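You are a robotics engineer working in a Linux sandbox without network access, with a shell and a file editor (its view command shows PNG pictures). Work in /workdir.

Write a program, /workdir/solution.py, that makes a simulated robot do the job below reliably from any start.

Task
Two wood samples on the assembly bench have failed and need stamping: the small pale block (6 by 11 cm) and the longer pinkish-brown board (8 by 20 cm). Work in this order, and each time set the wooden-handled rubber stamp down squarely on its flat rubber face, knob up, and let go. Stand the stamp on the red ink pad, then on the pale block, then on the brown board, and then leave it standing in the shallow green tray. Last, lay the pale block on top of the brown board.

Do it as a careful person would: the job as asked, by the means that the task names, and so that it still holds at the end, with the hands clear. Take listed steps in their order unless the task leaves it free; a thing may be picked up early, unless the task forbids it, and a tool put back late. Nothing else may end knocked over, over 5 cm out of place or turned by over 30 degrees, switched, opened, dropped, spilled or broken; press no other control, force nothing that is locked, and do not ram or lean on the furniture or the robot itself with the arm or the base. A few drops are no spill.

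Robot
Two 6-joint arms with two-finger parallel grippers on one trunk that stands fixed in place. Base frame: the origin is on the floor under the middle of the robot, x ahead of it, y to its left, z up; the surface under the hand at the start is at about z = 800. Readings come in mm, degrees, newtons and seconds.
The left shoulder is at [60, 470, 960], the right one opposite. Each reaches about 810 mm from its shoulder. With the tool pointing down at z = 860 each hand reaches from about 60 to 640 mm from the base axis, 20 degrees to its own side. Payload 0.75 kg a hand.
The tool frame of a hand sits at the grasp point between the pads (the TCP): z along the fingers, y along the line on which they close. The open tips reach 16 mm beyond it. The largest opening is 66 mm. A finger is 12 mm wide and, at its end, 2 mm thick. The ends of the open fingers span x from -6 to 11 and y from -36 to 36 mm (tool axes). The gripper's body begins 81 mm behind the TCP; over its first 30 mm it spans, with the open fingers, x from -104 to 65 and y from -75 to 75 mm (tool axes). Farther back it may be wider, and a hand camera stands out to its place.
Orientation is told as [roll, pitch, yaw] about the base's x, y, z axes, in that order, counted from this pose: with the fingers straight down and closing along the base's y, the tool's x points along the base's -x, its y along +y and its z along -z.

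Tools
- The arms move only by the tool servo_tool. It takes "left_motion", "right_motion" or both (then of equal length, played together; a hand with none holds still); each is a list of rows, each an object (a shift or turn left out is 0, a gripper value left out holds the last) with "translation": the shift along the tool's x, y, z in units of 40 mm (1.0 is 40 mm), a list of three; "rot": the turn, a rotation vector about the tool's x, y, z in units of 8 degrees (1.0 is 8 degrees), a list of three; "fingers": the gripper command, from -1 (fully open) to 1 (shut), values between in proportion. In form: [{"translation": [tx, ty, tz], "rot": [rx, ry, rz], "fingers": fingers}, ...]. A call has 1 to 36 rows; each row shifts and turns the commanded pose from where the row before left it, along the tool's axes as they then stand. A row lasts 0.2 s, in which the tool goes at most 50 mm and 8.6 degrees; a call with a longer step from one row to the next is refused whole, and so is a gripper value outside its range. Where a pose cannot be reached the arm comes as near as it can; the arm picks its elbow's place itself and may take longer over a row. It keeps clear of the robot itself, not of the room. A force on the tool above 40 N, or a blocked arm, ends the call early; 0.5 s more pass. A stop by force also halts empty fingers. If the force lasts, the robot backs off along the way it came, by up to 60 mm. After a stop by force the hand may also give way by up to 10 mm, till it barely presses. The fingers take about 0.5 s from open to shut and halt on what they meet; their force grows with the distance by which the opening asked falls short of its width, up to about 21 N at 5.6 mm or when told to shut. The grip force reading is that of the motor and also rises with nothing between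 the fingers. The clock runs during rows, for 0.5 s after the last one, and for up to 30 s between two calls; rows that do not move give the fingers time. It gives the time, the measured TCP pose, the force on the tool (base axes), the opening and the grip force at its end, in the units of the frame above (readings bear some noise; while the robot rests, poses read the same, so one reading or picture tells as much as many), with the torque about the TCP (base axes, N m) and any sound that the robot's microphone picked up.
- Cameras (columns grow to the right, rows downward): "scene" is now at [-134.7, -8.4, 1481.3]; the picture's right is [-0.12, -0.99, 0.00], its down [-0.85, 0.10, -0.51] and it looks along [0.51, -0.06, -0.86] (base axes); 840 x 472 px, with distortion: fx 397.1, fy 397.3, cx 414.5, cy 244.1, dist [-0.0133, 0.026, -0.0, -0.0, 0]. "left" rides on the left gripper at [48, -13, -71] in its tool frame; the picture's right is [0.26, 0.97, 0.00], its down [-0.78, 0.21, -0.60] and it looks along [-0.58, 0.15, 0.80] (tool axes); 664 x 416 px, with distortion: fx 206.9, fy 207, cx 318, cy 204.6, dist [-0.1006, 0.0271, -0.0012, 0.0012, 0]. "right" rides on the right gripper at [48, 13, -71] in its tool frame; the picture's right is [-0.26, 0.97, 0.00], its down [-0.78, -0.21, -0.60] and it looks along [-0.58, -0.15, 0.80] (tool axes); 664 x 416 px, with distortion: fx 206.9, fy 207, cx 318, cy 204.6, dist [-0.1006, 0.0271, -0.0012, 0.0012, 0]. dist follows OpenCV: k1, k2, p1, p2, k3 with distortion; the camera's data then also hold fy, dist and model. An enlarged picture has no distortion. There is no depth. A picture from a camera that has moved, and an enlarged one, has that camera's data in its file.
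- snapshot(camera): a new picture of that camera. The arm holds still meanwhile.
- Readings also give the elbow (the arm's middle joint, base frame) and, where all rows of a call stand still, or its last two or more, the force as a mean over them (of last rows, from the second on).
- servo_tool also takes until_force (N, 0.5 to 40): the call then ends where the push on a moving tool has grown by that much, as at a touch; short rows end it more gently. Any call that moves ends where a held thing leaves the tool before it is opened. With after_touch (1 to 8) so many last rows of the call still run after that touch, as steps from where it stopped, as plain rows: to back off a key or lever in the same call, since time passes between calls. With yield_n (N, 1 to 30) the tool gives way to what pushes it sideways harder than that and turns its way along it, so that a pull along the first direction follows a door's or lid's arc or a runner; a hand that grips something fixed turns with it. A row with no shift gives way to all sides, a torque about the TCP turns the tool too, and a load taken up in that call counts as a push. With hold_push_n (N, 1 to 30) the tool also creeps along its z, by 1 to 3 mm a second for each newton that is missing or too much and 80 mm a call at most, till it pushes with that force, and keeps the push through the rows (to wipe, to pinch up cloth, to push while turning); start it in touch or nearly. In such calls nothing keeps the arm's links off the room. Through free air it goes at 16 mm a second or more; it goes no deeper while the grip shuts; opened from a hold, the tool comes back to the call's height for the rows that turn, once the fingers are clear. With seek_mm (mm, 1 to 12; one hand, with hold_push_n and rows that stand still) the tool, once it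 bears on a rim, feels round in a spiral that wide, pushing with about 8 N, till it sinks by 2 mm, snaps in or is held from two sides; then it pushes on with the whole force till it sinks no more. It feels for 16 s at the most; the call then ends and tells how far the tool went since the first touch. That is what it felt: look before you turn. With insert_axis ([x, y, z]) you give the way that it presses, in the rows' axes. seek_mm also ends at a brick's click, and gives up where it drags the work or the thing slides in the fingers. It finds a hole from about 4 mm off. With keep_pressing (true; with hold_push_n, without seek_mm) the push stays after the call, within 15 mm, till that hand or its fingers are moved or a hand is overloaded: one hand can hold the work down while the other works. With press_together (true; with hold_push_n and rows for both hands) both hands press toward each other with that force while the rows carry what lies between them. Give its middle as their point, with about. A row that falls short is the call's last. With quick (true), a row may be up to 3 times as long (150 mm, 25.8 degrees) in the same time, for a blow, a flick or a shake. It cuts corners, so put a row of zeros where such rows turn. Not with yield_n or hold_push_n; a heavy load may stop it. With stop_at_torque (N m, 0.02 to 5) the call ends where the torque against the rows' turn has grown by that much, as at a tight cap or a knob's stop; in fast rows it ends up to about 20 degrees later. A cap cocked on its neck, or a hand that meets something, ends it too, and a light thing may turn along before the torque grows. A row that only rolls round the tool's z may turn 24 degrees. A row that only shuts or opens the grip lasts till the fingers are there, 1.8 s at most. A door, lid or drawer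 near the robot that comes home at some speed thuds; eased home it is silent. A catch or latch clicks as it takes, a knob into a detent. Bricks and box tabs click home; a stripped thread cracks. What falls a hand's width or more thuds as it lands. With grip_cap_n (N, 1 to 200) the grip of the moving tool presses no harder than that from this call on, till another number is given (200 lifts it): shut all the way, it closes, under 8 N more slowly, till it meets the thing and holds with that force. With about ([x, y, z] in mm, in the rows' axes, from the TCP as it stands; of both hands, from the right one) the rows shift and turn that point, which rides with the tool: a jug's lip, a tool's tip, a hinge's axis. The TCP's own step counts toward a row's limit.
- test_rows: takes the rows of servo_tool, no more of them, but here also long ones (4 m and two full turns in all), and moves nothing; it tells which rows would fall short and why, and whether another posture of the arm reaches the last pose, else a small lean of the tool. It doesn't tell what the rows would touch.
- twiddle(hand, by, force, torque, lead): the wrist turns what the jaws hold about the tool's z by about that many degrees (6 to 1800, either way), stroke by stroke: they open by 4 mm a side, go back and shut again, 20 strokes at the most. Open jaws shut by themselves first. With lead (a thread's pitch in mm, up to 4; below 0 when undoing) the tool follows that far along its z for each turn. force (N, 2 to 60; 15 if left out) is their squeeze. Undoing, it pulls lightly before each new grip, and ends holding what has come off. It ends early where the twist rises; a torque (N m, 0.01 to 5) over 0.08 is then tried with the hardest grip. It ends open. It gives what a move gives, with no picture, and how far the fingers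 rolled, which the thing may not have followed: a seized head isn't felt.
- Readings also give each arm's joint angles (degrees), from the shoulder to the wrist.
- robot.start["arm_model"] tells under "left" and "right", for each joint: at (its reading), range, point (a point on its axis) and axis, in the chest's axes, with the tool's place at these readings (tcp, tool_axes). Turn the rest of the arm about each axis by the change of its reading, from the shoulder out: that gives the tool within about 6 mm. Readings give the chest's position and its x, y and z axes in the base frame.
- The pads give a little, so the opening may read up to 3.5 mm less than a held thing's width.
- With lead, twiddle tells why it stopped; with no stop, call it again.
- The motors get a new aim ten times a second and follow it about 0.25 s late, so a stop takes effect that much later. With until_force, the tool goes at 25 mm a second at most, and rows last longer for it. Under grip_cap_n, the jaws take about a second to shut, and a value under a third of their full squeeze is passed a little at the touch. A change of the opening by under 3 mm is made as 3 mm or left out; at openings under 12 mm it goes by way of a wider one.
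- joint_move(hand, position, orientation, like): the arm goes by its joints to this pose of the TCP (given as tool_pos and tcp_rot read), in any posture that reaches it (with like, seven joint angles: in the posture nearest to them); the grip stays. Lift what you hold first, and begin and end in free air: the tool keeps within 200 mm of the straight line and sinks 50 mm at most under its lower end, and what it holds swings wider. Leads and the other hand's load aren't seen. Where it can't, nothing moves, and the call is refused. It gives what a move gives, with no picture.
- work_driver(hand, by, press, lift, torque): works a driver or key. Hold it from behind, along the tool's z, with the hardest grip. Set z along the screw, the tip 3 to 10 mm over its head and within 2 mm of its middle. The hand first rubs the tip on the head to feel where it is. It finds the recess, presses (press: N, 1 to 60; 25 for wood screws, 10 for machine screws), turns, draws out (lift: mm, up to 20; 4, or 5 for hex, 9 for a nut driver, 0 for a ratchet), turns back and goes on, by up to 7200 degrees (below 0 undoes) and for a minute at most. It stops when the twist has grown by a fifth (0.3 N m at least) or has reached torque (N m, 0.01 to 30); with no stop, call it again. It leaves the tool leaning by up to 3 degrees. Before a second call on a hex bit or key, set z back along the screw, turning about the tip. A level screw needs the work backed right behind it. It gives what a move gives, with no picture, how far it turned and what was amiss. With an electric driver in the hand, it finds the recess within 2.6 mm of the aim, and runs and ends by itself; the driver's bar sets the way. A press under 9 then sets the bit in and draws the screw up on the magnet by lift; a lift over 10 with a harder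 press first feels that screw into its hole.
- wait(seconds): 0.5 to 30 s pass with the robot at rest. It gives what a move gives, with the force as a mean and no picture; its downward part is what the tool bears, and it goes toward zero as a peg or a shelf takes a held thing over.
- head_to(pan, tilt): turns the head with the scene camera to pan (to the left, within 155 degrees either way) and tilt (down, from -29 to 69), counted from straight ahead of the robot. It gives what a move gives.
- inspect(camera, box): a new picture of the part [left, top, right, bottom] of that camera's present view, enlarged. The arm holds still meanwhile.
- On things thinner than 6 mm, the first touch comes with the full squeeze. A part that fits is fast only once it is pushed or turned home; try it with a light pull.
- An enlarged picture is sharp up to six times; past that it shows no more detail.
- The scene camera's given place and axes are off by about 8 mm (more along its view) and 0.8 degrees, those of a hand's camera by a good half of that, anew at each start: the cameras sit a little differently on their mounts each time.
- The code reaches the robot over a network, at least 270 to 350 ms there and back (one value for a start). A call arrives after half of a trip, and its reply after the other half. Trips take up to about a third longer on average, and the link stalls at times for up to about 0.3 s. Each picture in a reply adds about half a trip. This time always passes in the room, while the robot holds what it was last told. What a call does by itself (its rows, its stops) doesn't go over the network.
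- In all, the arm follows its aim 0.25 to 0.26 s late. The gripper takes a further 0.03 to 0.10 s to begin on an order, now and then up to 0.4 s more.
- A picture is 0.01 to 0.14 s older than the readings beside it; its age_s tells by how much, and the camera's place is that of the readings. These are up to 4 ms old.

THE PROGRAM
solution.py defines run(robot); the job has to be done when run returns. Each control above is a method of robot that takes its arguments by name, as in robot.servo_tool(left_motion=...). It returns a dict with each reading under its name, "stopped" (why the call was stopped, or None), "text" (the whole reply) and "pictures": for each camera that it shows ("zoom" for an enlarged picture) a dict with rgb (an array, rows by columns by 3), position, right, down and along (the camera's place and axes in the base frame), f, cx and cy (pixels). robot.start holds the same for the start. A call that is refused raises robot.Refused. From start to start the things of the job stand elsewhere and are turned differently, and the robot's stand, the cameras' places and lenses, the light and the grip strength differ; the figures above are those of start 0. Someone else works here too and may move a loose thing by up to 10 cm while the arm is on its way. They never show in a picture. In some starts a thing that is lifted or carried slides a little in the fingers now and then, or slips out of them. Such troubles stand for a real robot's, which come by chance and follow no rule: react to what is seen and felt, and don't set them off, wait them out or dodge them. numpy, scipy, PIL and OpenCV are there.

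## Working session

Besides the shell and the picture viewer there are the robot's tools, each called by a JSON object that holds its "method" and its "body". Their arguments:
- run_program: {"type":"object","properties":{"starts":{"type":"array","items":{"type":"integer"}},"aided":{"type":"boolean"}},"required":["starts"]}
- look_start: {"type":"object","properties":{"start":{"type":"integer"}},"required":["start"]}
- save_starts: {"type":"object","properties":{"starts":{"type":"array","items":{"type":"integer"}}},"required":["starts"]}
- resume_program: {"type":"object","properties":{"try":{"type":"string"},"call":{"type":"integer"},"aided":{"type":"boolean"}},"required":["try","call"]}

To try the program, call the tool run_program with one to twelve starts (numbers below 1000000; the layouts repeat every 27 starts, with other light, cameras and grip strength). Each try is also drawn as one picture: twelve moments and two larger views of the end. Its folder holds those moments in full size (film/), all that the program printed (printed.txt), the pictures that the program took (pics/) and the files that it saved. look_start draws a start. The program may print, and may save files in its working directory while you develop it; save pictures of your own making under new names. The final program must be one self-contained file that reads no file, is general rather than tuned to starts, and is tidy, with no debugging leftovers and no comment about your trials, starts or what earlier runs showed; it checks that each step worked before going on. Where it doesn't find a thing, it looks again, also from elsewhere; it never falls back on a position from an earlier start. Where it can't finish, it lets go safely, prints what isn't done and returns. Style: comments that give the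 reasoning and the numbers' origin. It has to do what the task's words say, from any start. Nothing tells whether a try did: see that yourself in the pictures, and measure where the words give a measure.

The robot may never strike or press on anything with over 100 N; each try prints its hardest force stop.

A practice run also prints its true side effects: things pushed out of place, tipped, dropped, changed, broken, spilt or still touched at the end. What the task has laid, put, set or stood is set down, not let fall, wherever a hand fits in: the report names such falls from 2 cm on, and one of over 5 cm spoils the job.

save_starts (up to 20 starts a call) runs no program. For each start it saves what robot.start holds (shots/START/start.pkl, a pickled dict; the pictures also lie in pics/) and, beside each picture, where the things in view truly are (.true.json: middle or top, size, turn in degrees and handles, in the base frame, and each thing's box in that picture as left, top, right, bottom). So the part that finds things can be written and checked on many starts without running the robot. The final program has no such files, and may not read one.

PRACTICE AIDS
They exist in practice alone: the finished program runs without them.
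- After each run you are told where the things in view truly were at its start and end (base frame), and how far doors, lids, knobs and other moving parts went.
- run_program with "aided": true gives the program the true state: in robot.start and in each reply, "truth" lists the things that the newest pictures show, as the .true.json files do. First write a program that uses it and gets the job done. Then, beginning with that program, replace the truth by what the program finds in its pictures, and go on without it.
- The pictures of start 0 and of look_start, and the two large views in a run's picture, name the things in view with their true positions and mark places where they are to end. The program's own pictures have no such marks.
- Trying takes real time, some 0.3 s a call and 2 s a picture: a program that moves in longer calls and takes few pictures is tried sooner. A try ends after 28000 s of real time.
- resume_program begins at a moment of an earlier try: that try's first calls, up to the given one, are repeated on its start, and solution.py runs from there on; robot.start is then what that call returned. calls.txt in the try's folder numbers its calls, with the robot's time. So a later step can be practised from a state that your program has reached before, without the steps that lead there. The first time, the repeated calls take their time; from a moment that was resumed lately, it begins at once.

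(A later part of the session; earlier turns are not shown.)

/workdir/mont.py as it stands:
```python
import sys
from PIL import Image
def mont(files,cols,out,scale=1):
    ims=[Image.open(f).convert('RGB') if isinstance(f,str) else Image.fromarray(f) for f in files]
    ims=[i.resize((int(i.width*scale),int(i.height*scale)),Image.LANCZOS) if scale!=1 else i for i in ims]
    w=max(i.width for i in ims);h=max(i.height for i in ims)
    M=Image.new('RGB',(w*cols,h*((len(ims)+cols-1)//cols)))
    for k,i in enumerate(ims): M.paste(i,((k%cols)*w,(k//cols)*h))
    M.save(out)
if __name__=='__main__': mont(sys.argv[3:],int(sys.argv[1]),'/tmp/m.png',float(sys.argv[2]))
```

```bash
cd /workdir && cat src/i_* src/j_*
```

```text
# ---------------------------------------------------------------------------
# What stands where on the bench
# ---------------------------------------------------------------------------

# How far a pose may differ from a guess: (x, y, z) in mm, then turns about them in degrees.
FLAT = np.array([10, 10, 0.01, 0.01, 0.01, 8])
NEARLY_FLAT = np.array([10, 10, 1, 0.5, 0.5, 8])
ANY_HEIGHT = np.array([15, 15, 15, 1, 1, 8])
ANY_WAY = np.array([8, 8, 8, 15, 15, 15])
FOUND = 0.6  # the merit of true fits is above this, that of chance ones below


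def lying(shape, tipped):
    """The thing's pose when it is tipped over like this, with its middle over the origin."""
    tipped = pose(axes=turn(tipped))
    corners = apply(tipped, shape.corners)
    return nudged(tipped, -np.append(corners.mean(0)[:2], corners[:, 2].min()))


# A fallen stamp lies on its knob and on a long or a short side of its foot.
FALLEN_STAMP = [lying(STAMP, (89, 0, 0)), lying(STAMP, (0, 108, 0))]


class Bench:
    def __init__(self, robot):
        self.robot = robot
        self.things = {}  # shape: pose
        self.map = None
        self.correction = np.zeros(6)  # the step from the scene camera's given pose to its true one

    def others(self, *shapes):
        return {shape: place for shape, place in self.things.items() if shape not in shapes}

    def overview(self):
        """Six enlarged pictures from the scene camera, joined into one of the whole work area."""
        lens = self.robot.start["pictures"]["scene"]
        focal, size = 1500.0, (2460, 920)
        joined = np.zeros((*size[::-1], 3), np.uint8)
        for middle in itertools.product((-0.54, 0, 0.54), (-0.15, 0.15)):
            box = (middle + np.outer((-1, 1), (0.28, 0.157))) * lens["f"] + (lens["cx"], lens["cy"])
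            tile = self.robot.inspect(camera="scene", box=box.ravel().round().tolist())["pictures"]["zoom"]
            scale = focal / tile["f"]
            mapping = [[scale, 0, size[0] / 2 - scale * tile["cx"]], [0, scale, size[1] / 2 - scale * tile["cy"]]]
            cv2.warpAffine(tile["rgb"], np.array(mapping), size, joined, borderMode=cv2.BORDER_TRANSPARENT)
        view = View(dict(tile, rgb=joined, f=focal, cx=size[0] / 2, cy=size[1] / 2))
        view.pose = nudged(view.pose, self.correction)
        return view

    def spots(self, shape, near=None, radius=0):
        """Points 4 mm apart where the thing might rest: on the bench, or on what it can be put on."""
        spots = np.float64(bench_points(*WORK_AREA, 4).reshape(-1, 3))
        if near is not None:
            spots = spots[norm(spots[:, :2] - near[:2, 3]) < radius]
        return self.lowered(shape, spots)

    def lowered(self, shape, points):
        """The points, each put on the bench or on what the thing would stand on there."""
        points = points * (1, 1, 0) + BENCH_Z * UP
        for other, place in self.others(shape, STAMP).items():
            if shape is STAMP or shape is BLOCK:
                inside = np.all(np.abs(apply(inverse(place), points)[:, :2]) < other.size[:2] / 2, axis=1)
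                points[inside, 2] = np.maximum(points[inside, 2], place[2, 3] + other.size[2])
        return points

    def search(self, finder, shape, spread, near=None, radius=0):
        spots = self.spots(shape, near, radius)
        fits = [finder.search(shape, spots, np.eye(4), spread)]
        if shape is STAMP and merit(fits[0]) < 0.8:
            fits += [finder.search(shape, spots, rest, ANY_WAY) for rest in FALLEN_STAMP]
        return max(fits, key=merit)

    def find_things(self, view, spread, radius):
        """Finds each thing near where it last was, or else anywhere, and maps the bench between them."""
        finder, last, self.things = Finder(view, view.clear), self.things, {}
        for shape in SHAPES:
            fit = self.search(finder, shape, spread, last.get(shape), radius)
            if merit(fit) < 0.8 and shape in last:
                fit = max(fit, self.search(finder, shape, spread), key=merit)
            log("survey", shape, show(fit.pose), round(merit(fit), 2))  # DEV
            if merit(fit) > FOUND:
                self.things[shape] = fit.pose
        self.map = BenchMap(view, view.without(bodies(self.things), 6))

    def locate(self, view):
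        """Corrects a hand's view by the bench's grain; returns the mask of the bare bench, or None."""
        # The things' masks fit only once the camera's pose is about right, so it takes two goes.
        for _ in range(2):
            before, mask = view.pose, view.without(bodies(self.things))
            if not self.map.locate(view, mask):
                return None
            if np.all(np.abs(step_between(before, view.pose)) < (3, 3, 3, 1, 1, 1)):
                break
        return mask

    def level(self, view, hand_views):
        """Corrects the scene camera's tilt and height, which are given about 1 degree and 1 cm off.

        A tilt skews the map, so that no pose of a hand's camera can match it; the height follows
        from how large the two wood samples look.
        """
        matches = [(other.pose, *self.map.match(other, mask, 5, 16))
                   for other in hand_views if (mask := self.locate(other)) is not None]

        def misses(values):
            gaps = [values[:2] / 0.8]
            for (camera, rays, mapped, weights), step in zip(matches, values[2:].reshape(-1, 6)):
                camera = nudged(camera, step)
                gap = (on_bench(camera[:3, 3], rays @ camera[:3, :3].T)
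                       - on_bench(view.eye, (mapped - view.eye) @ turn((*values[:2], 0)).T))
                gaps.append(np.einsum("nij,nj->ni", weights, gap).ravel())
            return np.concatenate(gaps)

        tilt = least_squares(misses, np.zeros(2 + 6 * len(matches)), loss="cauchy").x[:2]
        given, view.pose = view.pose, nudged(view.pose, (0, 0, 0, *tilt, 0))
        finder, heights = Finder(view, view.clear), []
        for shape in {BOARD, BLOCK} & set(self.things):
            guess = upright(*apply(view.pose @ inverse(given), self.things[shape][:3, 3]), yaw_of(self.things[shape]))
            heights.append(finder.fit(shape, guess, ANY_HEIGHT * (1, 1, 1, 0, 0, 1), 3).pose[2, 3] - BENCH_Z)
        view.pose = nudged(view.pose, -np.mean(heights or 0) * UP)
        self.correction = step_between(given, view.pose)
        log("level", len(matches), self.correction, heights)  # DEV

    def free_places(self, shape):
        """Upright poses for the thing on bare bench or where it is now, the nearest first."""
        where = self.things[shape]
        spots = np.vstack([where[:3, 3] * (1, 1, 0) + BENCH_Z * UP,
                           bench_points((280, -260), (540, 340), 50).reshape(-1, 3)])
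        foot = grid(*(shape.size[:2] + 30), 0, 9)
        for spot, yaw in itertools.product(sorted(spots, key=lambda spot: norm(spot - where[:3, 3])), range(0, 180, 30)):
            place = upright(*spot, yaw)
            points = apply(place, foot)
            bare = sample(np.uint8(self.map.bare), (points[:, :2] - MAP_CORNER)[:, ::-1]) > 0
            own = distance_to({shape: where}, pose(points), np.zeros((1, 3))) < 25
            if (bare | own).mean() > 0.95 and distance_to(self.others(shape), place[None], foot)[0] > 5:
                yield place

    def room_on(self, shape, target):
        """How far inside the target's rim the thing stands; below 0 if it doesn't stand flat on it."""
        place = inverse(self.things[target]) @ self.things[shape]
        if tilt_of(place) > 5 or abs(place[2, 3] - target.size[2]) > 8:
            return -np.inf
        return room_left(shape, target, place)

    def stands_on(self, shape, target):
        return shape in self.things and target in self.things and self.room_on(shape, target) > -2


# ---------------------------------------------------------------------------
# The job
# ---------------------------------------------------------------------------

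STEPS = [(STAMP, PAD), (STAMP, BLOCK), (STAMP, BOARD), (STAMP, TRAY), (BLOCK, BOARD)]
TRAVEL_Z = BENCH_Z + 160  # the open fingers pass 35 mm over the stamp where it stands on the board
AWKWARD = 10  # the cost of a plan that is near more than one limit


class Job:
    def __init__(self, robot):
        self.robot = robot
        self.hands = [Hand(robot, side) for side in ("left", "right")]
        self.bench = Bench(robot)
        self.busy = set(self.hands)  # the hands that are over the bench
        self.origin = None  # where the held thing was taken from
        self.set_down = None  # the target on which a thing was last let go

    # --- Getting about ---

    def overhead(self, hand, tool):
        """A pose at travelling height over the given one, drawn toward the shoulder if it is far out."""
        tool = nudged(tool, max(0, TRAVEL_Z - tool[2, 3]) * UP)
        stretch = hand.arm.stretch(nudged(tool, -hand.error))
        excess = norm(stretch[:2]) - np.sqrt(570 ** 2 - stretch[2] ** 2)
        return nudged(tool, -max(0, excess) * unit(stretch[:2]))

    def rise(self, hand):
        if hand.pose[2, 3] < TRAVEL_Z - 15:
            hand.move(self.overhead(hand, hand.pose), 25)

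    def park(self, hands):
        """Takes these hands to where they neither hide the bench nor are in the other's way."""
        for hand in [hand for hand in hands if hand in self.busy]:
            self.rise(hand)
            hand.travel(pose(hand.arm.shoulder + (160, 0, 120), DOWN))
            self.busy.remove(hand)

    def go_to(self, hand, tool):
        """Brings an empty hand to this pose, over the top of everything unless it is close by."""
        self.park([other for other in self.hands if other is not hand])
        self.busy.add(hand)
        step = step_between(hand.pose, tool)
        if norm(step[:3]) > 35 or norm(step[3:]) > 35:
            self.rise(hand)
            hand.travel(self.overhead(hand, tool))
        if not hand.is_at(tool, 8):
            hand.move(tool, 20)

    # --- Looking ---

    def prepare(self):
        self.robot.head_to(pan=3, tilt=51)  # has the whole work area in the overview
        self.park(self.hands)
        for hand in self.hands:
            hand.find_mount()
        view, pictures = self.bench.overview(), self.robot.start["pictures"]
        self.bench.find_things(view, ANY_HEIGHT, 0)
        self.bench.level(view, [hand.view(pictures[hand.side]) for hand in self.hands])
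        self.bench.find_things(view, FLAT, 45)
        for hand in self.hands:
            self.look(hand, pictures[hand.side])

    def survey(self):
        self.park(self.hands)
        self.bench.find_things(self.bench.overview(), FLAT, 30)

    def hunt(self, shapes):
        """Looks through the hands' cameras for any of these things that the overview didn't show."""
        for (ahead, inward), hand in itertools.product(((280, 290), (420, 290), (260, 440), (300, 80)), self.hands):
            missing = [shape for shape in SHAPES if shape in shapes and shape not in self.bench.things]
            if not missing:
                return
            spot = hand.arm.shoulder * (1, 1 - inward / abs(hand.arm.shoulder[1]), 1) + (ahead, 0, 30)
            self.go_to(hand, pose(spot, DOWN))
            view = self.look(hand)
            for shape in missing:
                fit = self.bench.search(Finder(view, view.clear), shape, NEARLY_FLAT)
                log("  hunt", shape, show(fit.pose), f"{fit.support:.2f} {fit.seen:.2f}")  # DEV
                if merit(fit) > FOUND:
                    self.bench.things[shape] = fit.pose
        for shape in set(shapes) - set(self.bench.things):
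            raise Trouble(f"the {shape} is nowhere to be seen")

    def look(self, hand, picture=None):
        """A picture from the hand's camera, by which the hand's true pose is corrected as well."""
        view = hand.view(picture)
        tool = view.pose @ inverse(hand.mount)
        read = nudged(tool, -hand.error)
        if hand.held:
            self.bench.things[hand.held] = tool @ inverse(hand.grip)
        ok = self.bench.locate(view) is not None
        hand.error = step_between(read, view.pose @ inverse(hand.mount))
        log("  look", hand.side, ok, "error", hand.error, "q", hand.arm.angles(read)[0])  # DEV
        return view

    def sight(self, view, shape):
        """Finds a resting thing in a hand's view, and tells whether it has been moved."""
        bench, guess = self.bench, self.bench.things[shape]
        higher = {other: place for other, place in bench.others(shape).items()
                  if apply(place, other.corners)[:, 2].max() > apply(guess, shape.corners)[:, 2].max() + 5}
        finder = Finder(view, view.without(bodies(higher)))
        if tilt_of(guess) < 5:
            guess = upright(*bench.lowered(shape, guess[None, :3, 3])[0], yaw_of(guess))
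        fit = finder.refine(shape, guess, NEARLY_FLAT if tilt_of(guess) < 5 else ANY_WAY, 5)
        log("  sight", shape, step_between(guess, fit.pose), f"{fit.support:.2f} {fit.seen:.2f}", "tint", 100 * np.median(sample(finder.tints, view.project(apply(fit.pose, shape.swatch))), axis=0))  # DEV
        if fit.support < 0.75:  # things are moved by 10 cm at most
            fit = max(fit, bench.search(finder, shape, NEARLY_FLAT, guess, 125), key=merit)
            log("  searched", shape, step_between(guess, fit.pose), f"{fit.support:.2f} {fit.seen:.2f}")  # DEV
        dump(view, {**bench.things, shape: fit.pose})  # DEV
        if fit.support < FOUND or fit.seen < 0.25:
            raise Unseen(f"the {shape} isn't to be seen where it was")
        # Half a turn makes no difference to look at, but would to a grip that is already chosen.
        bench.things[shape] = min(fit.pose, fit.pose @ upright(0, 0, 0, 180),
                                  key=lambda place: norm(step_between(guess, place)[3:]))
        step = step_between(guess, bench.things[shape])
        return norm(step[:3]) > 15 or norm(step[3:]) > 8

    def sight_held(self, view, hand):
        """Measures how the thing sits in the fingers, where it may have slid or swung."""
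        shape, guess = hand.held, hand.pose @ inverse(hand.grip)
        finder, closing = Finder(view, view.clear), hand.pose[:3, 1]
        fit = finder.fit(shape, guess, ANY_WAY / 2, 4)
        if fit.support < 0.75:
            slid = [nudged(hand.pose, np.append(-drop * UP, angle * closing)) @ inverse(hand.grip)
                    for drop in (0, 6, 12) for angle in range(-36, 37, 12)]
            fit = max([fit] + [finder.fit(shape, other, ANY_WAY / 2, 5) for other in slid], key=merit)
        log("  held", shape, step_between(guess, fit.pose), f"{fit.support:.2f} {fit.seen:.2f}", hand.width)  # DEV
        if fit.support < 0.5:
            dump(view, {**self.bench.things, shape: fit.pose})  # DEV
            raise Trouble(f"the {shape} isn't to be seen in the fingers")
        self.bench.things[shape], hand.grip = fit.pose, inverse(fit.pose) @ hand.pose

    # --- Taking, carrying and setting down ---

    def fetch(self, plan, shape):
        """Takes hold of the thing. False, with the hand still clear of it, if it has been moved."""
        hand, things = plan.hand, self.bench.things
        self.go_to(hand, things[shape] @ plan.grip @ pose((0, 0, -BACK_OFF)))
        if not hand.mount_found:
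            hand.find_mount()
        if self.sight(self.look(hand), shape):
            return False
        # An off-centre grip would tip the stamp, and the block leaves the fingers 3 mm on each side.
        # So the hand lines up round the knob, or with its tips 6 mm over the block.
        tolerance, above = np.array([2.5, 1.0, 2.5]), 0 if shape is STAMP else 21
        for _ in range(4):
            hand.settle(nudged(things[shape] @ plan.grip, above * UP), tolerance, 12)
            if self.sight(self.look(hand), shape):
                self.back_off(hand)
                return False
            log("  grasp miss", step_between(hand.pose, nudged(things[shape] @ plan.grip, above * UP))[:3] @ hand.pose[:3, :3])  # DEV
            if hand.is_at(nudged(things[shape] @ plan.grip, above * UP), 1.3 * tolerance):
                break
        if above and hand.lower(things[shape] @ plan.grip, 0) > 4:
            raise Trouble(f"a finger came down on the {shape}")
        hand.set_fingers(SHUT)
        log("  width", hand.width)  # DEV
        hand.held, hand.grip, self.origin = shape, inverse(things[shape]) @ hand.pose, things[shape]
        self.set_down = None
        self.check_hold(hand)
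        hand.settle(carried(shape, hand.grip, hand.pose), 4, 10)
        self.check_hold(hand)
        return True

    def check_hold(self, hand):
        if not hand.is_holding():
            raise Trouble(f"the {hand.held} isn't in the fingers")

    def carry(self, hand, tool):
        """Carries the held thing till the tool is over this pose; False if there is no way."""
        path = route(hand, hand.held, hand.grip, hand.pose, tool, self.bench.others(hand.held))
        if path is not None:
            hand.follow(path)
            self.check_hold(hand)
        return path is not None

    def inspect_target(self, hand, place, target):
        """Carries the thing to where the target shows past it; returns whether that has been moved."""
        over = place @ hand.grip
        left, back = over[:3, 1], unit(np.cross(UP, over[:3, 1]))
        # The stamp hides little of a target under it, but the block hides all of the board.
        shifts = sorted((50 * back + 80 * left, 50 * back - 80 * left), key=lambda shift: shift @ (over - hand.pose)[:3, 3])
        shifts += [80 * left, -80 * left]
        for shift in ([np.zeros(3), 70 * back] if hand.held is STAMP else []) + shifts:
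            if self.carry(hand, nudged(over, shift)):
                view = self.look(hand)
                self.sight_held(view, hand)
                with suppress(Unseen):
                    return self.sight(view, target)
        raise Trouble(f"the {target} can't be seen with the {hand.held} in hand")

    def deliver(self, hand, place, target):
        """Carries the held thing to a place on the target, or on the bench if that is None, and lets go."""
        shape, bench = hand.held, self.bench
        for _ in range(4):
            if target:
                offset = inverse(bench.things[target]) @ place
                if self.inspect_target(hand, place, target):
                    plan = plan_transfer([hand], shape, bench.things[shape], (hand.grip[None], np.zeros(1)),
                                         places_on(shape, target, bench.things[target]), bench.others(shape))
                    if plan is None:
                        raise Trouble(f"the {target} has been moved out of this grip's reach")
                    place = plan.place
                    continue
                place = levelled(bench.things[target] @ offset)
            if norm((place @ hand.grip - hand.pose)[:2, 3]) > 15 and not self.carry(hand, place @ hand.grip):
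                raise Trouble(f"there is no way to carry the {shape} to its place")
            # A last look from 9 mm up catches a slide in the fingers or a late move of the target.
            hand.settle(nudged(place @ hand.grip, 9 * UP), 2.5, 8)
            view = self.look(hand)
            self.sight_held(view, hand)
            if target and shape is STAMP:
                try:
                    moved = self.sight(view, target)
                except Unseen:
                    moved = True
                place = levelled(bench.things[target] @ offset)
                if moved:
                    hand.move(carried(shape, hand.grip, hand.pose), 10)
                    continue
            log("  place miss", step_between(hand.pose, place @ hand.grip))  # DEV
            if not -4.5 < hand.lower(place @ hand.grip, 7) < 6:
                raise Trouble(f"the {shape} didn't touch down at the expected height")
            self.check_hold(hand)
            bench.things[shape] = levelled(hand.pose @ inverse(hand.grip))
            self.let_go(hand)
            self.set_down = target
            return
        raise Trouble(f"the {target} keeps moving")

    def let_go(self, hand):
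        hand.set_fingers(OPEN)
        hand.held = None
        self.back_off(hand)

    def back_off(self, hand):
        hand.move(hand.pose @ pose((0, 0, -BACK_OFF)), 12)

    # --- Steps ---

    def plan(self, shape, target):
        """A plan and where it leads: to the target, or to None, the bench, for a better grip."""
        bench = self.bench
        where, grips, others = bench.things[shape], grips_for(shape), bench.others(shape)
        places = places_on(shape, target, bench.things[target])
        direct = plan_transfer(self.hands, shape, where, grips, places, others)
        limit = direct.cost - 4 if direct else np.inf
        # An inked stamp would mark the bench, so it goes there only if nothing else helps.
        if not direct or (direct.cost > AWKWARD and shape is BLOCK):
            relays = []
            for place in itertools.islice(bench.free_places(shape), 150):
                either_way = np.array([place, place @ upright(0, 0, 0, 180)]), np.zeros(2)
                first = plan_transfer(self.hands, shape, where, grips, either_way, others)
                second = first and first.cost < limit and plan_transfer(self.hands, shape, place, grips, places, others)
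                if second and second.cost < limit:
                    relays.append(first)
                    limit = max(first.cost, second.cost) - 1
                    if limit < AWKWARD / 2:
                        break
            if relays:
                return relays[-1], None
        if not direct:
            raise Trouble(f"no hand can bring the {shape} to the {target}")
        return direct, target

    def transfer(self, shape, target):
        self.hunt((shape, target))
        for _ in range(6):
            plan, goal = self.plan(shape, target)
            log("plan", shape, goal, plan.hand.side, f"{plan.cost:.1f}", show(self.bench.things[shape] @ plan.grip), show(plan.place @ plan.grip))  # DEV
            if self.fetch(plan, shape):
                self.deliver(plan.hand, plan.place, goal)
                view = self.look(plan.hand)
                self.sight(view, shape)
                if goal:
                    self.sight(view, target)
                    log("  room", self.bench.room_on(shape, target))  # DEV
                    if not self.bench.stands_on(shape, target):
                        raise Trouble(f"the {shape} doesn't stand squarely on the {target}")
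                    return
        raise Trouble(f"the {shape} keeps moving")

    def empty_hands(self):
        """Puts a held thing back where it was taken from, or else down where it is, and opens the fingers."""
        for hand in self.hands:
            if hand.is_holding():
                hand.move(carried(hand.held, hand.grip, hand.pose), 10)
                goal = self.origin @ hand.grip
                if not self.carry(hand, goal):
                    goal = nudged(carried(hand.held, hand.grip, hand.pose), (BENCH_Z - CARRY_Z) * UP)
                hand.lower(goal, 10)
            if hand.held or hand.width < OPENING - 3:
                self.let_go(hand)
            elif hand.pose[2, 3] < BENCH_Z + 110:
                self.back_off(hand)

    def do(self, shape, target):
        """Does one step, beginning again from a fresh look as often as something goes wrong."""
        self.set_down = None
        for attempt in range(8):
            try:
                if attempt:
                    self.empty_hands()
                    self.survey()
                    if self.set_down is target and self.bench.stands_on(shape, target):
                        return True
                self.transfer(shape, target)
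                return True
            except Trouble as trouble:
                log("TROUBLE", trouble)  # DEV
                print(f"{shape} to {target}: {trouble}")
        return False

    def work(self):
        """Does the steps in their order; returns those that are left undone."""
        self.prepare()
        for done, step in enumerate(STEPS):
            if not self.do(*step):
                return STEPS[done:]
        # What the last two steps did has to hold at the end, with the hands out of the way.
        for attempt in range(3):
            self.survey()
            undone = [step for step in STEPS[-2:] if not self.bench.stands_on(*step)]
            if not undone or attempt == 2 or not all(self.do(*step) for step in undone):
                return undone


def run(robot):
    robot = Logged(robot)  # DEV
    job = Job(robot)
    undone = job.work()
    log("undone", [tuple(map(str, step)) for step in undone])  # DEV
    for shape, target in undone:
        print(f"Not done: {shape} on {target}")
    job.empty_hands()
    job.park(job.hands)
```

```bash
cd /workdir && cat dev/devtail.py dev/replay.py dev/common.py; grep -v -E "^ *[0-9.]* +(move|lower)" runs/011_start100/log.txt | cut -c1-190 | head -150
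```

```text
import pickle, time
np.set_printoptions(precision=1, suppress=True, linewidth=200)
LOG = open("log.txt", "w")
def log(*a): print(*a, file=LOG, flush=True)
def show(P):
    return "(%.1f %.1f %.1f yaw %.1f tilt %.1f)" % (*P[:3, 3], yaw_of(P), tilt_of(P))
DUMPS = [0]
def dump(view, things):
    im = cv2.resize(view.rgb, None, fx=1.5, fy=1.5, interpolation=cv2.INTER_CUBIC)
    m = cv2.resize(view.clear, im.shape[1::-1], interpolation=cv2.INTER_NEAREST)
    cv2.drawContours(im, cv2.findContours(m, cv2.RETR_LIST, cv2.CHAIN_APPROX_NONE)[0], -1, (0, 255, 0), 1)
    for shape, P in things.items():
        pts, _ = outline(shape, apply(inverse(P), view.eye), 100)
        for u in view.project(apply(P, pts)):
            if np.all(np.abs(u) < 3000): cv2.circle(im, tuple(np.int32((u + .5) * 1.5)), 1, (0, 60, 255), -1)
    DUMPS[0] += 1
    cv2.putText(im, str(DUMPS[0]), (10, 600), 0, 1.2, (255, 255, 0), 2)
    cv2.imwrite("d%02d.jpg" % DUMPS[0], im[..., ::-1], [cv2.IMWRITE_JPEG_QUALITY, 80]); log("  dump", DUMPS[0])
class Logged:
    def __init__(self, robot):
        self.robot, self.start = robot, robot.start
        self.Refused = getattr(robot, "Refused", Exception)
        self.file = None if hasattr(robot, "replay") else open("log.pkl", "wb")
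        self.save("start", {}, robot.start)
    def save(self, *a):
        name, k, r = a
        r = dict(r, pictures={c: dict(p, rgb=None) for c, p in r.get("pictures", {}).items()}, real=time.time())
        if self.file: pickle.dump((name, k, r), self.file); self.file.flush()
    def __getattr__(self, name):
        def call(**k):
            r = getattr(self.robot, name)(**k); self.save(name, k, r)
            for side in ("left", "right"):
                if side + "_motion" in k and norm(np.array(r[side + "_ft_force"])) > 25: log("   FORCE", r[side + "_ft_force"])
            return r
        return call
import sys,pickle,os,runpy
def load(d):
    out=[]
    with open(f'/workdir/runs/{d}/log.pkl','rb') as f:
        while True:
            try: out.append(pickle.load(f))
            except EOFError: break
    import glob; from PIL import Image; import numpy as np
    files=sorted(glob.glob(f'/workdir/runs/{d}/pics/*.png')); rd=lambda f:np.array(Image.open(f).convert('RGB'))
    for c,p in out[0][2]['pictures'].items(): p['rgb']=rd(f'/workdir/runs/{d}/pics/000_{c}.png')
    files=[f for f in files if not os.path.basename(f).startswith('000')]
    for n,k,r in out[1:]:
        for c,p in r['pictures'].items():
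            f=files.pop(0); assert f.endswith(c+'.png'),(f,c); p['rgb']=rd(f)
    return out
class Replay:
    replay=True
    class Refused(Exception): pass
    def __init__(s,L): s.L=L; s.start=L[0][2]; s.i=0
    def __getattr__(s,name):
        def call(**k):
            s.i+=1
            if s.i>=len(s.L) or s.L[s.i][0]!=name: print('REPLAY ENDS at',s.i,name); sys.exit()
            return s.L[s.i][2]
        return call
if __name__=='__main__':
    L=load(sys.argv[1]); os.makedirs('/tmp/rp',exist_ok=True); os.chdir('/tmp/rp')
    runpy.run_path('/workdir/solution.py')['run'](Replay(L))
import glob,pickle,time,sys,json,os
sys.path.insert(0,'/workdir')
from mont import mont
for f in sorted(glob.glob('/workdir/src/*.py')): exec(compile(open(f).read(),f,'exec'))
np.set_printoptions(precision=2,suppress=True,linewidth=160)
def draw(view,items,scale=1,im=None):
    im=cv2.resize(view.rgb,None,fx=scale,fy=scale,interpolation=cv2.INTER_CUBIC) if im is None else im
    for shape,P in items:
        pts,_=outline(shape,apply(inverse(P),view.eye),160)
        for u in view.project(apply(P,pts)): cv2.circle(im,tuple(np.int32((u+.5)*scale)),1,(0,60,255),-1)
    return im
def toolpose(r,h): return pose(r[h+'_tool_pos'],Rotation.from_euler('xyz',r[h+'_tcp_rot'],degrees=True).as_matrix()@DOWN)
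SH={'rubber stamp':STAMP,'ink pad':PAD,'ash test piece':BLOCK,'walnut sample board':BOARD,'kit tray':TRAY}
def truth(things):
    T={}
    for t in things:
        if t['name'] in SH and ('top' in t or t['name']!='ink pad') and ('centre' in t or 'top' in t):
            p=t.get('centre',t.get('top')); T[SH[t['name']]]=upright(p[0],p[1],800,t['yaw'])
    return T
def layout(s): return truth([t for k in (s%27,s%27+27) for f in glob.glob(f'/workdir/shots/{k}/pics/*.true.json') for t in json.load(open(f))['things']])
def log(*a): print(*a)
class FakeRobot:
    def __init__(s,start): s.start=start
mount left [ 3.2  1.6  1.6  0.1  0.  -0.2] 1.0
mount right [ 4.8  1.6 -5.7  0.2  0.1 -0.4] 0.99
survey green tray (532.0 -213.8 804.3 yaw 177.5 tilt 1.3) 0.92
survey ink pad (576.0 -27.8 790.9 yaw 178.7 tilt 0.3) 0.8
survey brown board (388.4 -78.9 801.3 yaw -179.5 tilt 1.3) 0.95
survey pale block (435.8 101.8 800.2 yaw 152.0 tilt 1.2) 0.96
survey stamp (464.2 -0.2 782.0 yaw 166.4 tilt 1.0) 0.89
level 2 [ 0.   0.  -3.2 -0.4 -0.4  0. ] [np.float64(4.657886316493773), np.float64(1.819120120147545)]
survey green tray (545.3 -222.2 800.0 yaw 178.0 tilt 0.0) 0.81
survey ink pad (574.5 -32.9 800.0 yaw -1.2 tilt 0.0) 0.83
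survey brown board (395.8 -84.8 800.0 yaw -179.4 tilt 0.0) 0.95
survey pale block (441.7 96.5 800.0 yaw 151.7 tilt 0.0) 0.97
survey stamp (454.4 -4.7 800.0 yaw 167.6 tilt 0.0) 0.81
  look left True error [-7.4 15.   4.5 -1.9  4.   1.4] q [54.  28.  53.4  0.1 99.2 53.9]
  look right True error [-5.1  7.8  3.1  1.8  0.7  2.8] q [49.4  1.3 80.5 -0.1 98.9 49.2]
plan stamp ink pad right 3.3 (453.9 -4.9 864.0 yaw -162.4 tilt 137.0) (574.0 -33.2 878.0 yaw -151.2 tilt 137.0)
  look right True error [-7.4  4.8 -0.7 -0.1  0.5  1.7] q [ 61.1  31.   86.4 -49.   42.5  77.1]
  sight stamp [ 1.4  0.  -0.4 -0.2 -0.3 -0.9] 0.86 1.00 tint [29.5 52.8]
  dump 1
  look right True error [-6.8  4.9 -0.7  0.   0.2  1.6] q [ 57.8  40.6  77.6 -50.6  38.7  77.2]
  sight stamp [-1.2  0.1  0.2  0.3 -0.3  2.1] 0.86 0.84 tint [30.4 51.3]
  dump 2
  grasp miss [ 1.5 -0.2 -2.5]
  look right True error [-6.9  5.1 -0.5  0.1  0.1  1.6] q [ 57.2  39.1  79.7 -49.4  35.7  74.8]
  sight stamp [-0.3 -0.3  0.2 -0.2 -0.1 -1.9] 0.95 0.85 tint [30.2 51.3]
  dump 3
  grasp miss [1.5 0.6 0.5]
  width 29.0
  look right True error [-4.7  6.3  2.3  0.6 -0.3  1.8] q [ 42.1  44.1  60.3 -15.8  33.7  23.6]
  held stamp [ 0.3 -0.7  0.6 -0.5 -0.2 -0.6] 0.89 0.63 29.0
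  sight ink pad [ 0.2  0.  -0.  -0.  -0.  -0.1] 0.96 0.18 tint [0. 0.]
  dump 4
  look right True error [-5.   5.7  2.4  0.5 -0.3  1.5] q [ 44.2  30.5  86.1 -26.8  23.6  35.9]
  held stamp [ 0.1  1.  -0.   1.  -0.1  2.5] 0.80 0.63 29.0
  sight ink pad [-0.6 -0.3  0.2 -0.  -0.  -0.3] 0.83 0.37 tint [27.4 17.1]
  dump 5
  look right True error [-5.   6.3  2.2  0.6 -0.3  1.8] q [ 42.9  46.5  61.3 -21.   32.4  29.8]
  held stamp [-0.1 -0.9  0.1 -0.8  0.  -3. ] 0.94 0.63 29.0
  sight ink pad [ 1.1  0.2 -0.2 -0.   0.1  0.2] 1.00 0.41 tint [13.3 14.6]
  dump 6
  place miss [ 0.1  0.4 -7.4  0.9  0.1  2.9]
  look right True error [-4.9  6.3  2.7  0.6 -0.4  1.6] q [ 42.4  35.1  75.4 -18.6  28.4  25.5]
  sight stamp [ 0.8 -0.2  0.7 -0.   0.1  0.2] 0.91 1.00 tint [26.7 52.9]
  dump 7
  sight ink pad [-0.3 -0.1  0.   0.1  0.  -0.1] 0.98 0.49 tint [21.6 11.8]
  dump 8
  room 13.439095988768669
plan stamp pale block right 5.9 (576.1 -34.6 878.3 yaw -121.2 tilt 130.1) (440.7 95.9 881.9 yaw -148.3 tilt 130.0)
  look right True error [-1.8  4.3  4.1  1.  -1.2  1. ] q [ 32.6  34.3  80.4  45.8  26.2 -59.2]
  sight stamp [ 1.2  1.6 -0.5  0.1 -0.   0.6] 0.92 0.95 tint [25.4 53.9]
  dump 9
  look right True error [-1.8  4.7  4.5  1.3 -1.2  1.2] q [ 34.5  47.   65.6  42.   28.  -55. ]
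  sight stamp [-0.9 -1.7  0.7  0.4 -0.   0.5] 0.97 0.88 tint [24.4 51.4]
  dump 10
  grasp miss [ 0.8 -0.5 -2.8]
  width 27.3
   FORCE [22.2, 14.6, -4.4]
  look right True error [-7.8  6.6  0.6  0.   0.   1.7] q [ 62.4  48.4  56.1 -39.6  39.   54.4]
  held stamp [ 0.1  1.3  0.9 -0.6  0.3  0.3] 0.96 0.66 27.3
  sight pale block [-1.6 -0.6 -0.   0.1 -0.1  1.5] 0.94 0.16 tint [0. 0.]
  dump 11
  look right True error [-7.   5.5  0.1 -0.1  0.1  1.3] q [ 65.9  35.8  81.2 -56.3  32.7  76.3]
  held stamp [-0.1  0.2 -0.   0.3  0.1  1.3] 0.93 0.66 27.3
  sight pale block [-0.4  0.   0.1  0.   0.1  0.3] 0.97 0.39 tint [4.8 5.2]
  dump 12
  look right True error [-7.2  6.1  0.8 -0.1  0.1  1.5] q [ 62.1  48.8  60.1 -47.   34.6  63.9]
  held stamp [ 0.5  0.2 -0.1  0.2 -0.5 -0.5] 0.90 0.66 27.3
  sight pale block [-0.  -0.   0.1  0.  -0.  -0.3] 0.78 0.21 tint [0.  0.5]
  dump 13
  look right True error [-7.5  6.2  0.8  0.   0.1  1.7] q [ 62.1  47.6  58.4 -42.7  37.2  58.9]
  held stamp [-0.4 -0.4  0.1 -0.4  0.4 -0.8] 0.96 0.66 27.3
  sight pale block [ 0.9  1.   0.  -0.1  0.1 -1.8] 0.93 0.15 tint [0.  0.4]
  dump 14
  look right True error [-6.9  4.9  0.1 -0.2  0.1  1.4] q [ 66.2  35.5  80.9 -57.2  32.9  77.6]
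  held stamp [ 0.2  0.2 -0.   0.2 -0.3  1. ] 0.94 0.66 27.3
  sight pale block [ 0.   0.  -0.   0.   0.1 -0.3] 0.97 0.26 tint [5.6 5.6]
  dump 15
   FORCE [12.0, 24.0, -5.7]
   FORCE [13.1, 25.0, -4.8]
  look right True error [-7.   5.7  0.8 -0.   0.1  1.6] q [ 62.3  48.9  59.5 -46.1  35.5  62.7]
  held stamp [ 0.2  0.2 -0.1  0.2 -0.2 -0.3] 0.90 0.67 27.3
  sight pale block [ 0.2 -0.2  0.  -0.   0.   0.1] 0.77 0.21 tint [0. 1.]
  dump 16
  look right True error [-7.6  6.1  0.8  0.   0.1  1.7] q [ 62.2  47.7  58.2 -42.8  37.8  58.8]
  held stamp [-0.4 -0.4  0.1 -0.4  0.4 -0.6] 0.96 0.66 27.3
  sight pale block [ 1.   1.1  0.  -0.1  0.1 -1.6] 0.91 0.15 tint [0.  1.1]
  dump 17
  look right True error [-7.   5.  -0.  -0.2  0.1  1.4] q [ 66.2  35.6  80.2 -56.1  33.5  77.3]
  held stamp [ 0.2  0.2 -0.   0.2 -0.2  0.9] 0.93 0.66 27.3
  sight pale block [0.2 0.1 0.  0.  0.  0.4] 0.95 0.25 tint [8.4 5.7]
  dump 18
  look right True error [-7.1  5.8  0.7 -0.   0.1  1.6] q [ 62.2  49.2  59.5 -46.2  35.1  62.8]
  held stamp [ 0.2  0.2 -0.   0.2 -0.2 -0.3] 0.90 0.67 27.3
  sight pale block [-0.1 -0.3  0.   0.  -0.  -0.3] 0.75 0.22 tint [0.  0.5]
  searched pale block [121.7   5.4  -0.1  -0.1   0.2  26.3] 0.68 0.38
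  dump 19
  look right True error [-4.2  6.2  4.4  1.  -1.   1.1] q [ 44.5  45.7  60.2  20.7  25.5 -25.7]
  held stamp [-0.1 -0.2 -0.1 -0.2  0.1  0.2] 0.92 0.67 27.3
  sight pale block [1.  7.4 0.1 0.  0.  0.5] 0.26 0.11 tint [14.  17.3]
  searched pale block [ 26.6 -46.2  -0.   -0.2  -0.1 -89.8] 0.81 0.28
  dump 20
TROUBLE the pale block has been moved out of this grip's reach
survey green tray (545.3 -222.2 800.0 yaw 178.0 tilt 0.0) 0.8
survey ink pad (591.4 -33.4 800.0 yaw -1.2 tilt 0.0) 0.66
survey brown board (395.7 -84.8 800.0 yaw -179.4 tilt 0.0) 0.95
survey pale block (441.7 96.5 800.0 yaw 151.6 tilt 0.0) 0.98
survey stamp (578.9 -36.3 814.0 yaw -1.6 tilt 0.0) 0.92
plan stamp pale block right 5.7 (578.3 -37.2 877.9 yaw -121.6 tilt 130.0) (440.7 95.9 881.9 yaw -148.4 tilt 130.0)
  look right True error [-1.2  3.9  4.1  1.2 -1.3  1.1] q [ 32.1  35.1  80.2  45.7  26.6 -59.8]
  sight stamp [ 0.8  1.3 -0.1  0.4 -0.   1.1] 0.88 1.00 tint [23.8 50.8]
  dump 21
  look right True error [-0.7  3.6  3.7  1.5 -1.2  1.6] q [ 34.1  47.   66.1  42.7  28.  -55.4]
  sight stamp [-0.1 -1.9  0.3  0.5  0.1  0.4] 0.90 0.91 tint [25.3 51.6]
  dump 22
  grasp miss [-1.8 -0.8 -3.1]
  width 27.3
  look right True error [-7.4  6.1  0.9  0.1  0.1  1.7] q [ 62.4  47.9  57.9 -39.9  38.   55.3]
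  held stamp [-0.3  0.7  0.2 -0.5  0.1 -0.3] 0.96 0.68 27.3
  sight pale block [-0.4  0.2 -0.   0.  -0.   0.1] 0.77 0.20 tint [0.  0.9]
  dump 23
  look right True error [-6.5  4.6 -0.2 -0.2  0.1  1.5] q [ 66.   35.8  81.4 -56.9  32.3  77.1]
  held stamp [ 0.1  0.2 -0.   0.1  0.1  1.3] 0.87 0.68 27.3
  sight pale block [-0.1 -0.1  0.1  0.   0.   0.2] 0.94 0.29 tint [4.7 4.8]
  dump 24
  look right True error [-7.   5.6  0.5  0.   0.   1.6] q [ 62.1  48.6  61.3 -47.   33.4  63.8]
  held stamp [ 0.3  0.3 -0.   0.4 -0.5 -0.2] 0.88 0.68 27.3
  sight pale block [-0.3 -0.2  0.1  0.  -0.   0. ] 0.77 0.26 tint [0.6 2.8]
  dump 25
  place miss [ 0.9 -0.8 -6.5 -0.6  0.5 -0.3]
  look right True error [-7.2  5.2  0.4 -0.   0.1  1.6] q [ 64.2  38.2  73.8 -49.   34.2  67.4]
  sight stamp [ 0.1  1.1 -0.1 -0.  -0.1 -0.5] 0.81 1.00 tint [26.  54.7]
  dump 26
  sight pale block [-0.   0.2  0.2 -0.   0.1  0.1] 0.88 0.48 tint [6.  8.8]
  dump 27
  room 13.146278517662683
plan stamp brown board left 2.8 (442.8 97.4 882.0 yaw 91.5 tilt 145.0) (395.8 -85.0 894.0 yaw 120.6 tilt 145.0)
  look left True error [-2.2 11.6  7.5 -3.7  3.3  2.5] q [ 32.8  23.7  89.6  34.5  49.7 -77.3]
  sight stamp [-1.7 -4.1 -2.3  0.2  0.1 -1.8] 0.94 1.00 tint [24.2 41.6]
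  dump 28
  look left True error [-1.5 11.3  7.6 -3.2  3.5  2.9] q [ 36.9  32.3  85.4  34.1  46.8 -77.2]
  sight stamp [-0.2  1.9 -0.1  0.3  0.4 -0.1] 0.90 1.00 tint [28.3 46.2]
  dump 29
  grasp miss [ 1.2 -0.6 -4.5]
  look left True error [-1.5 11.4  7.5 -3.3  3.5  2.9] q [ 36.3  31.6  86.5  34.5  46.7 -78.5]
  sight stamp [-0.1 -0.5 -0.3  0.3  0.4 -0.1] 0.92 1.00 tint [28.7 45.5]
  dump 30
  grasp miss [-3.6 -0.6  0.3]
  look left True error [-1.9 11.4  7.7 -3.2  3.5  2.9] q [ 36.4  31.6  86.   34.3  47.1 -78.2]
  sight stamp [-0.   0.1 -0.3  0.4  0.4 -0.2] 0.91 1.00 tint [28.3 45.5]
  dump 31
```

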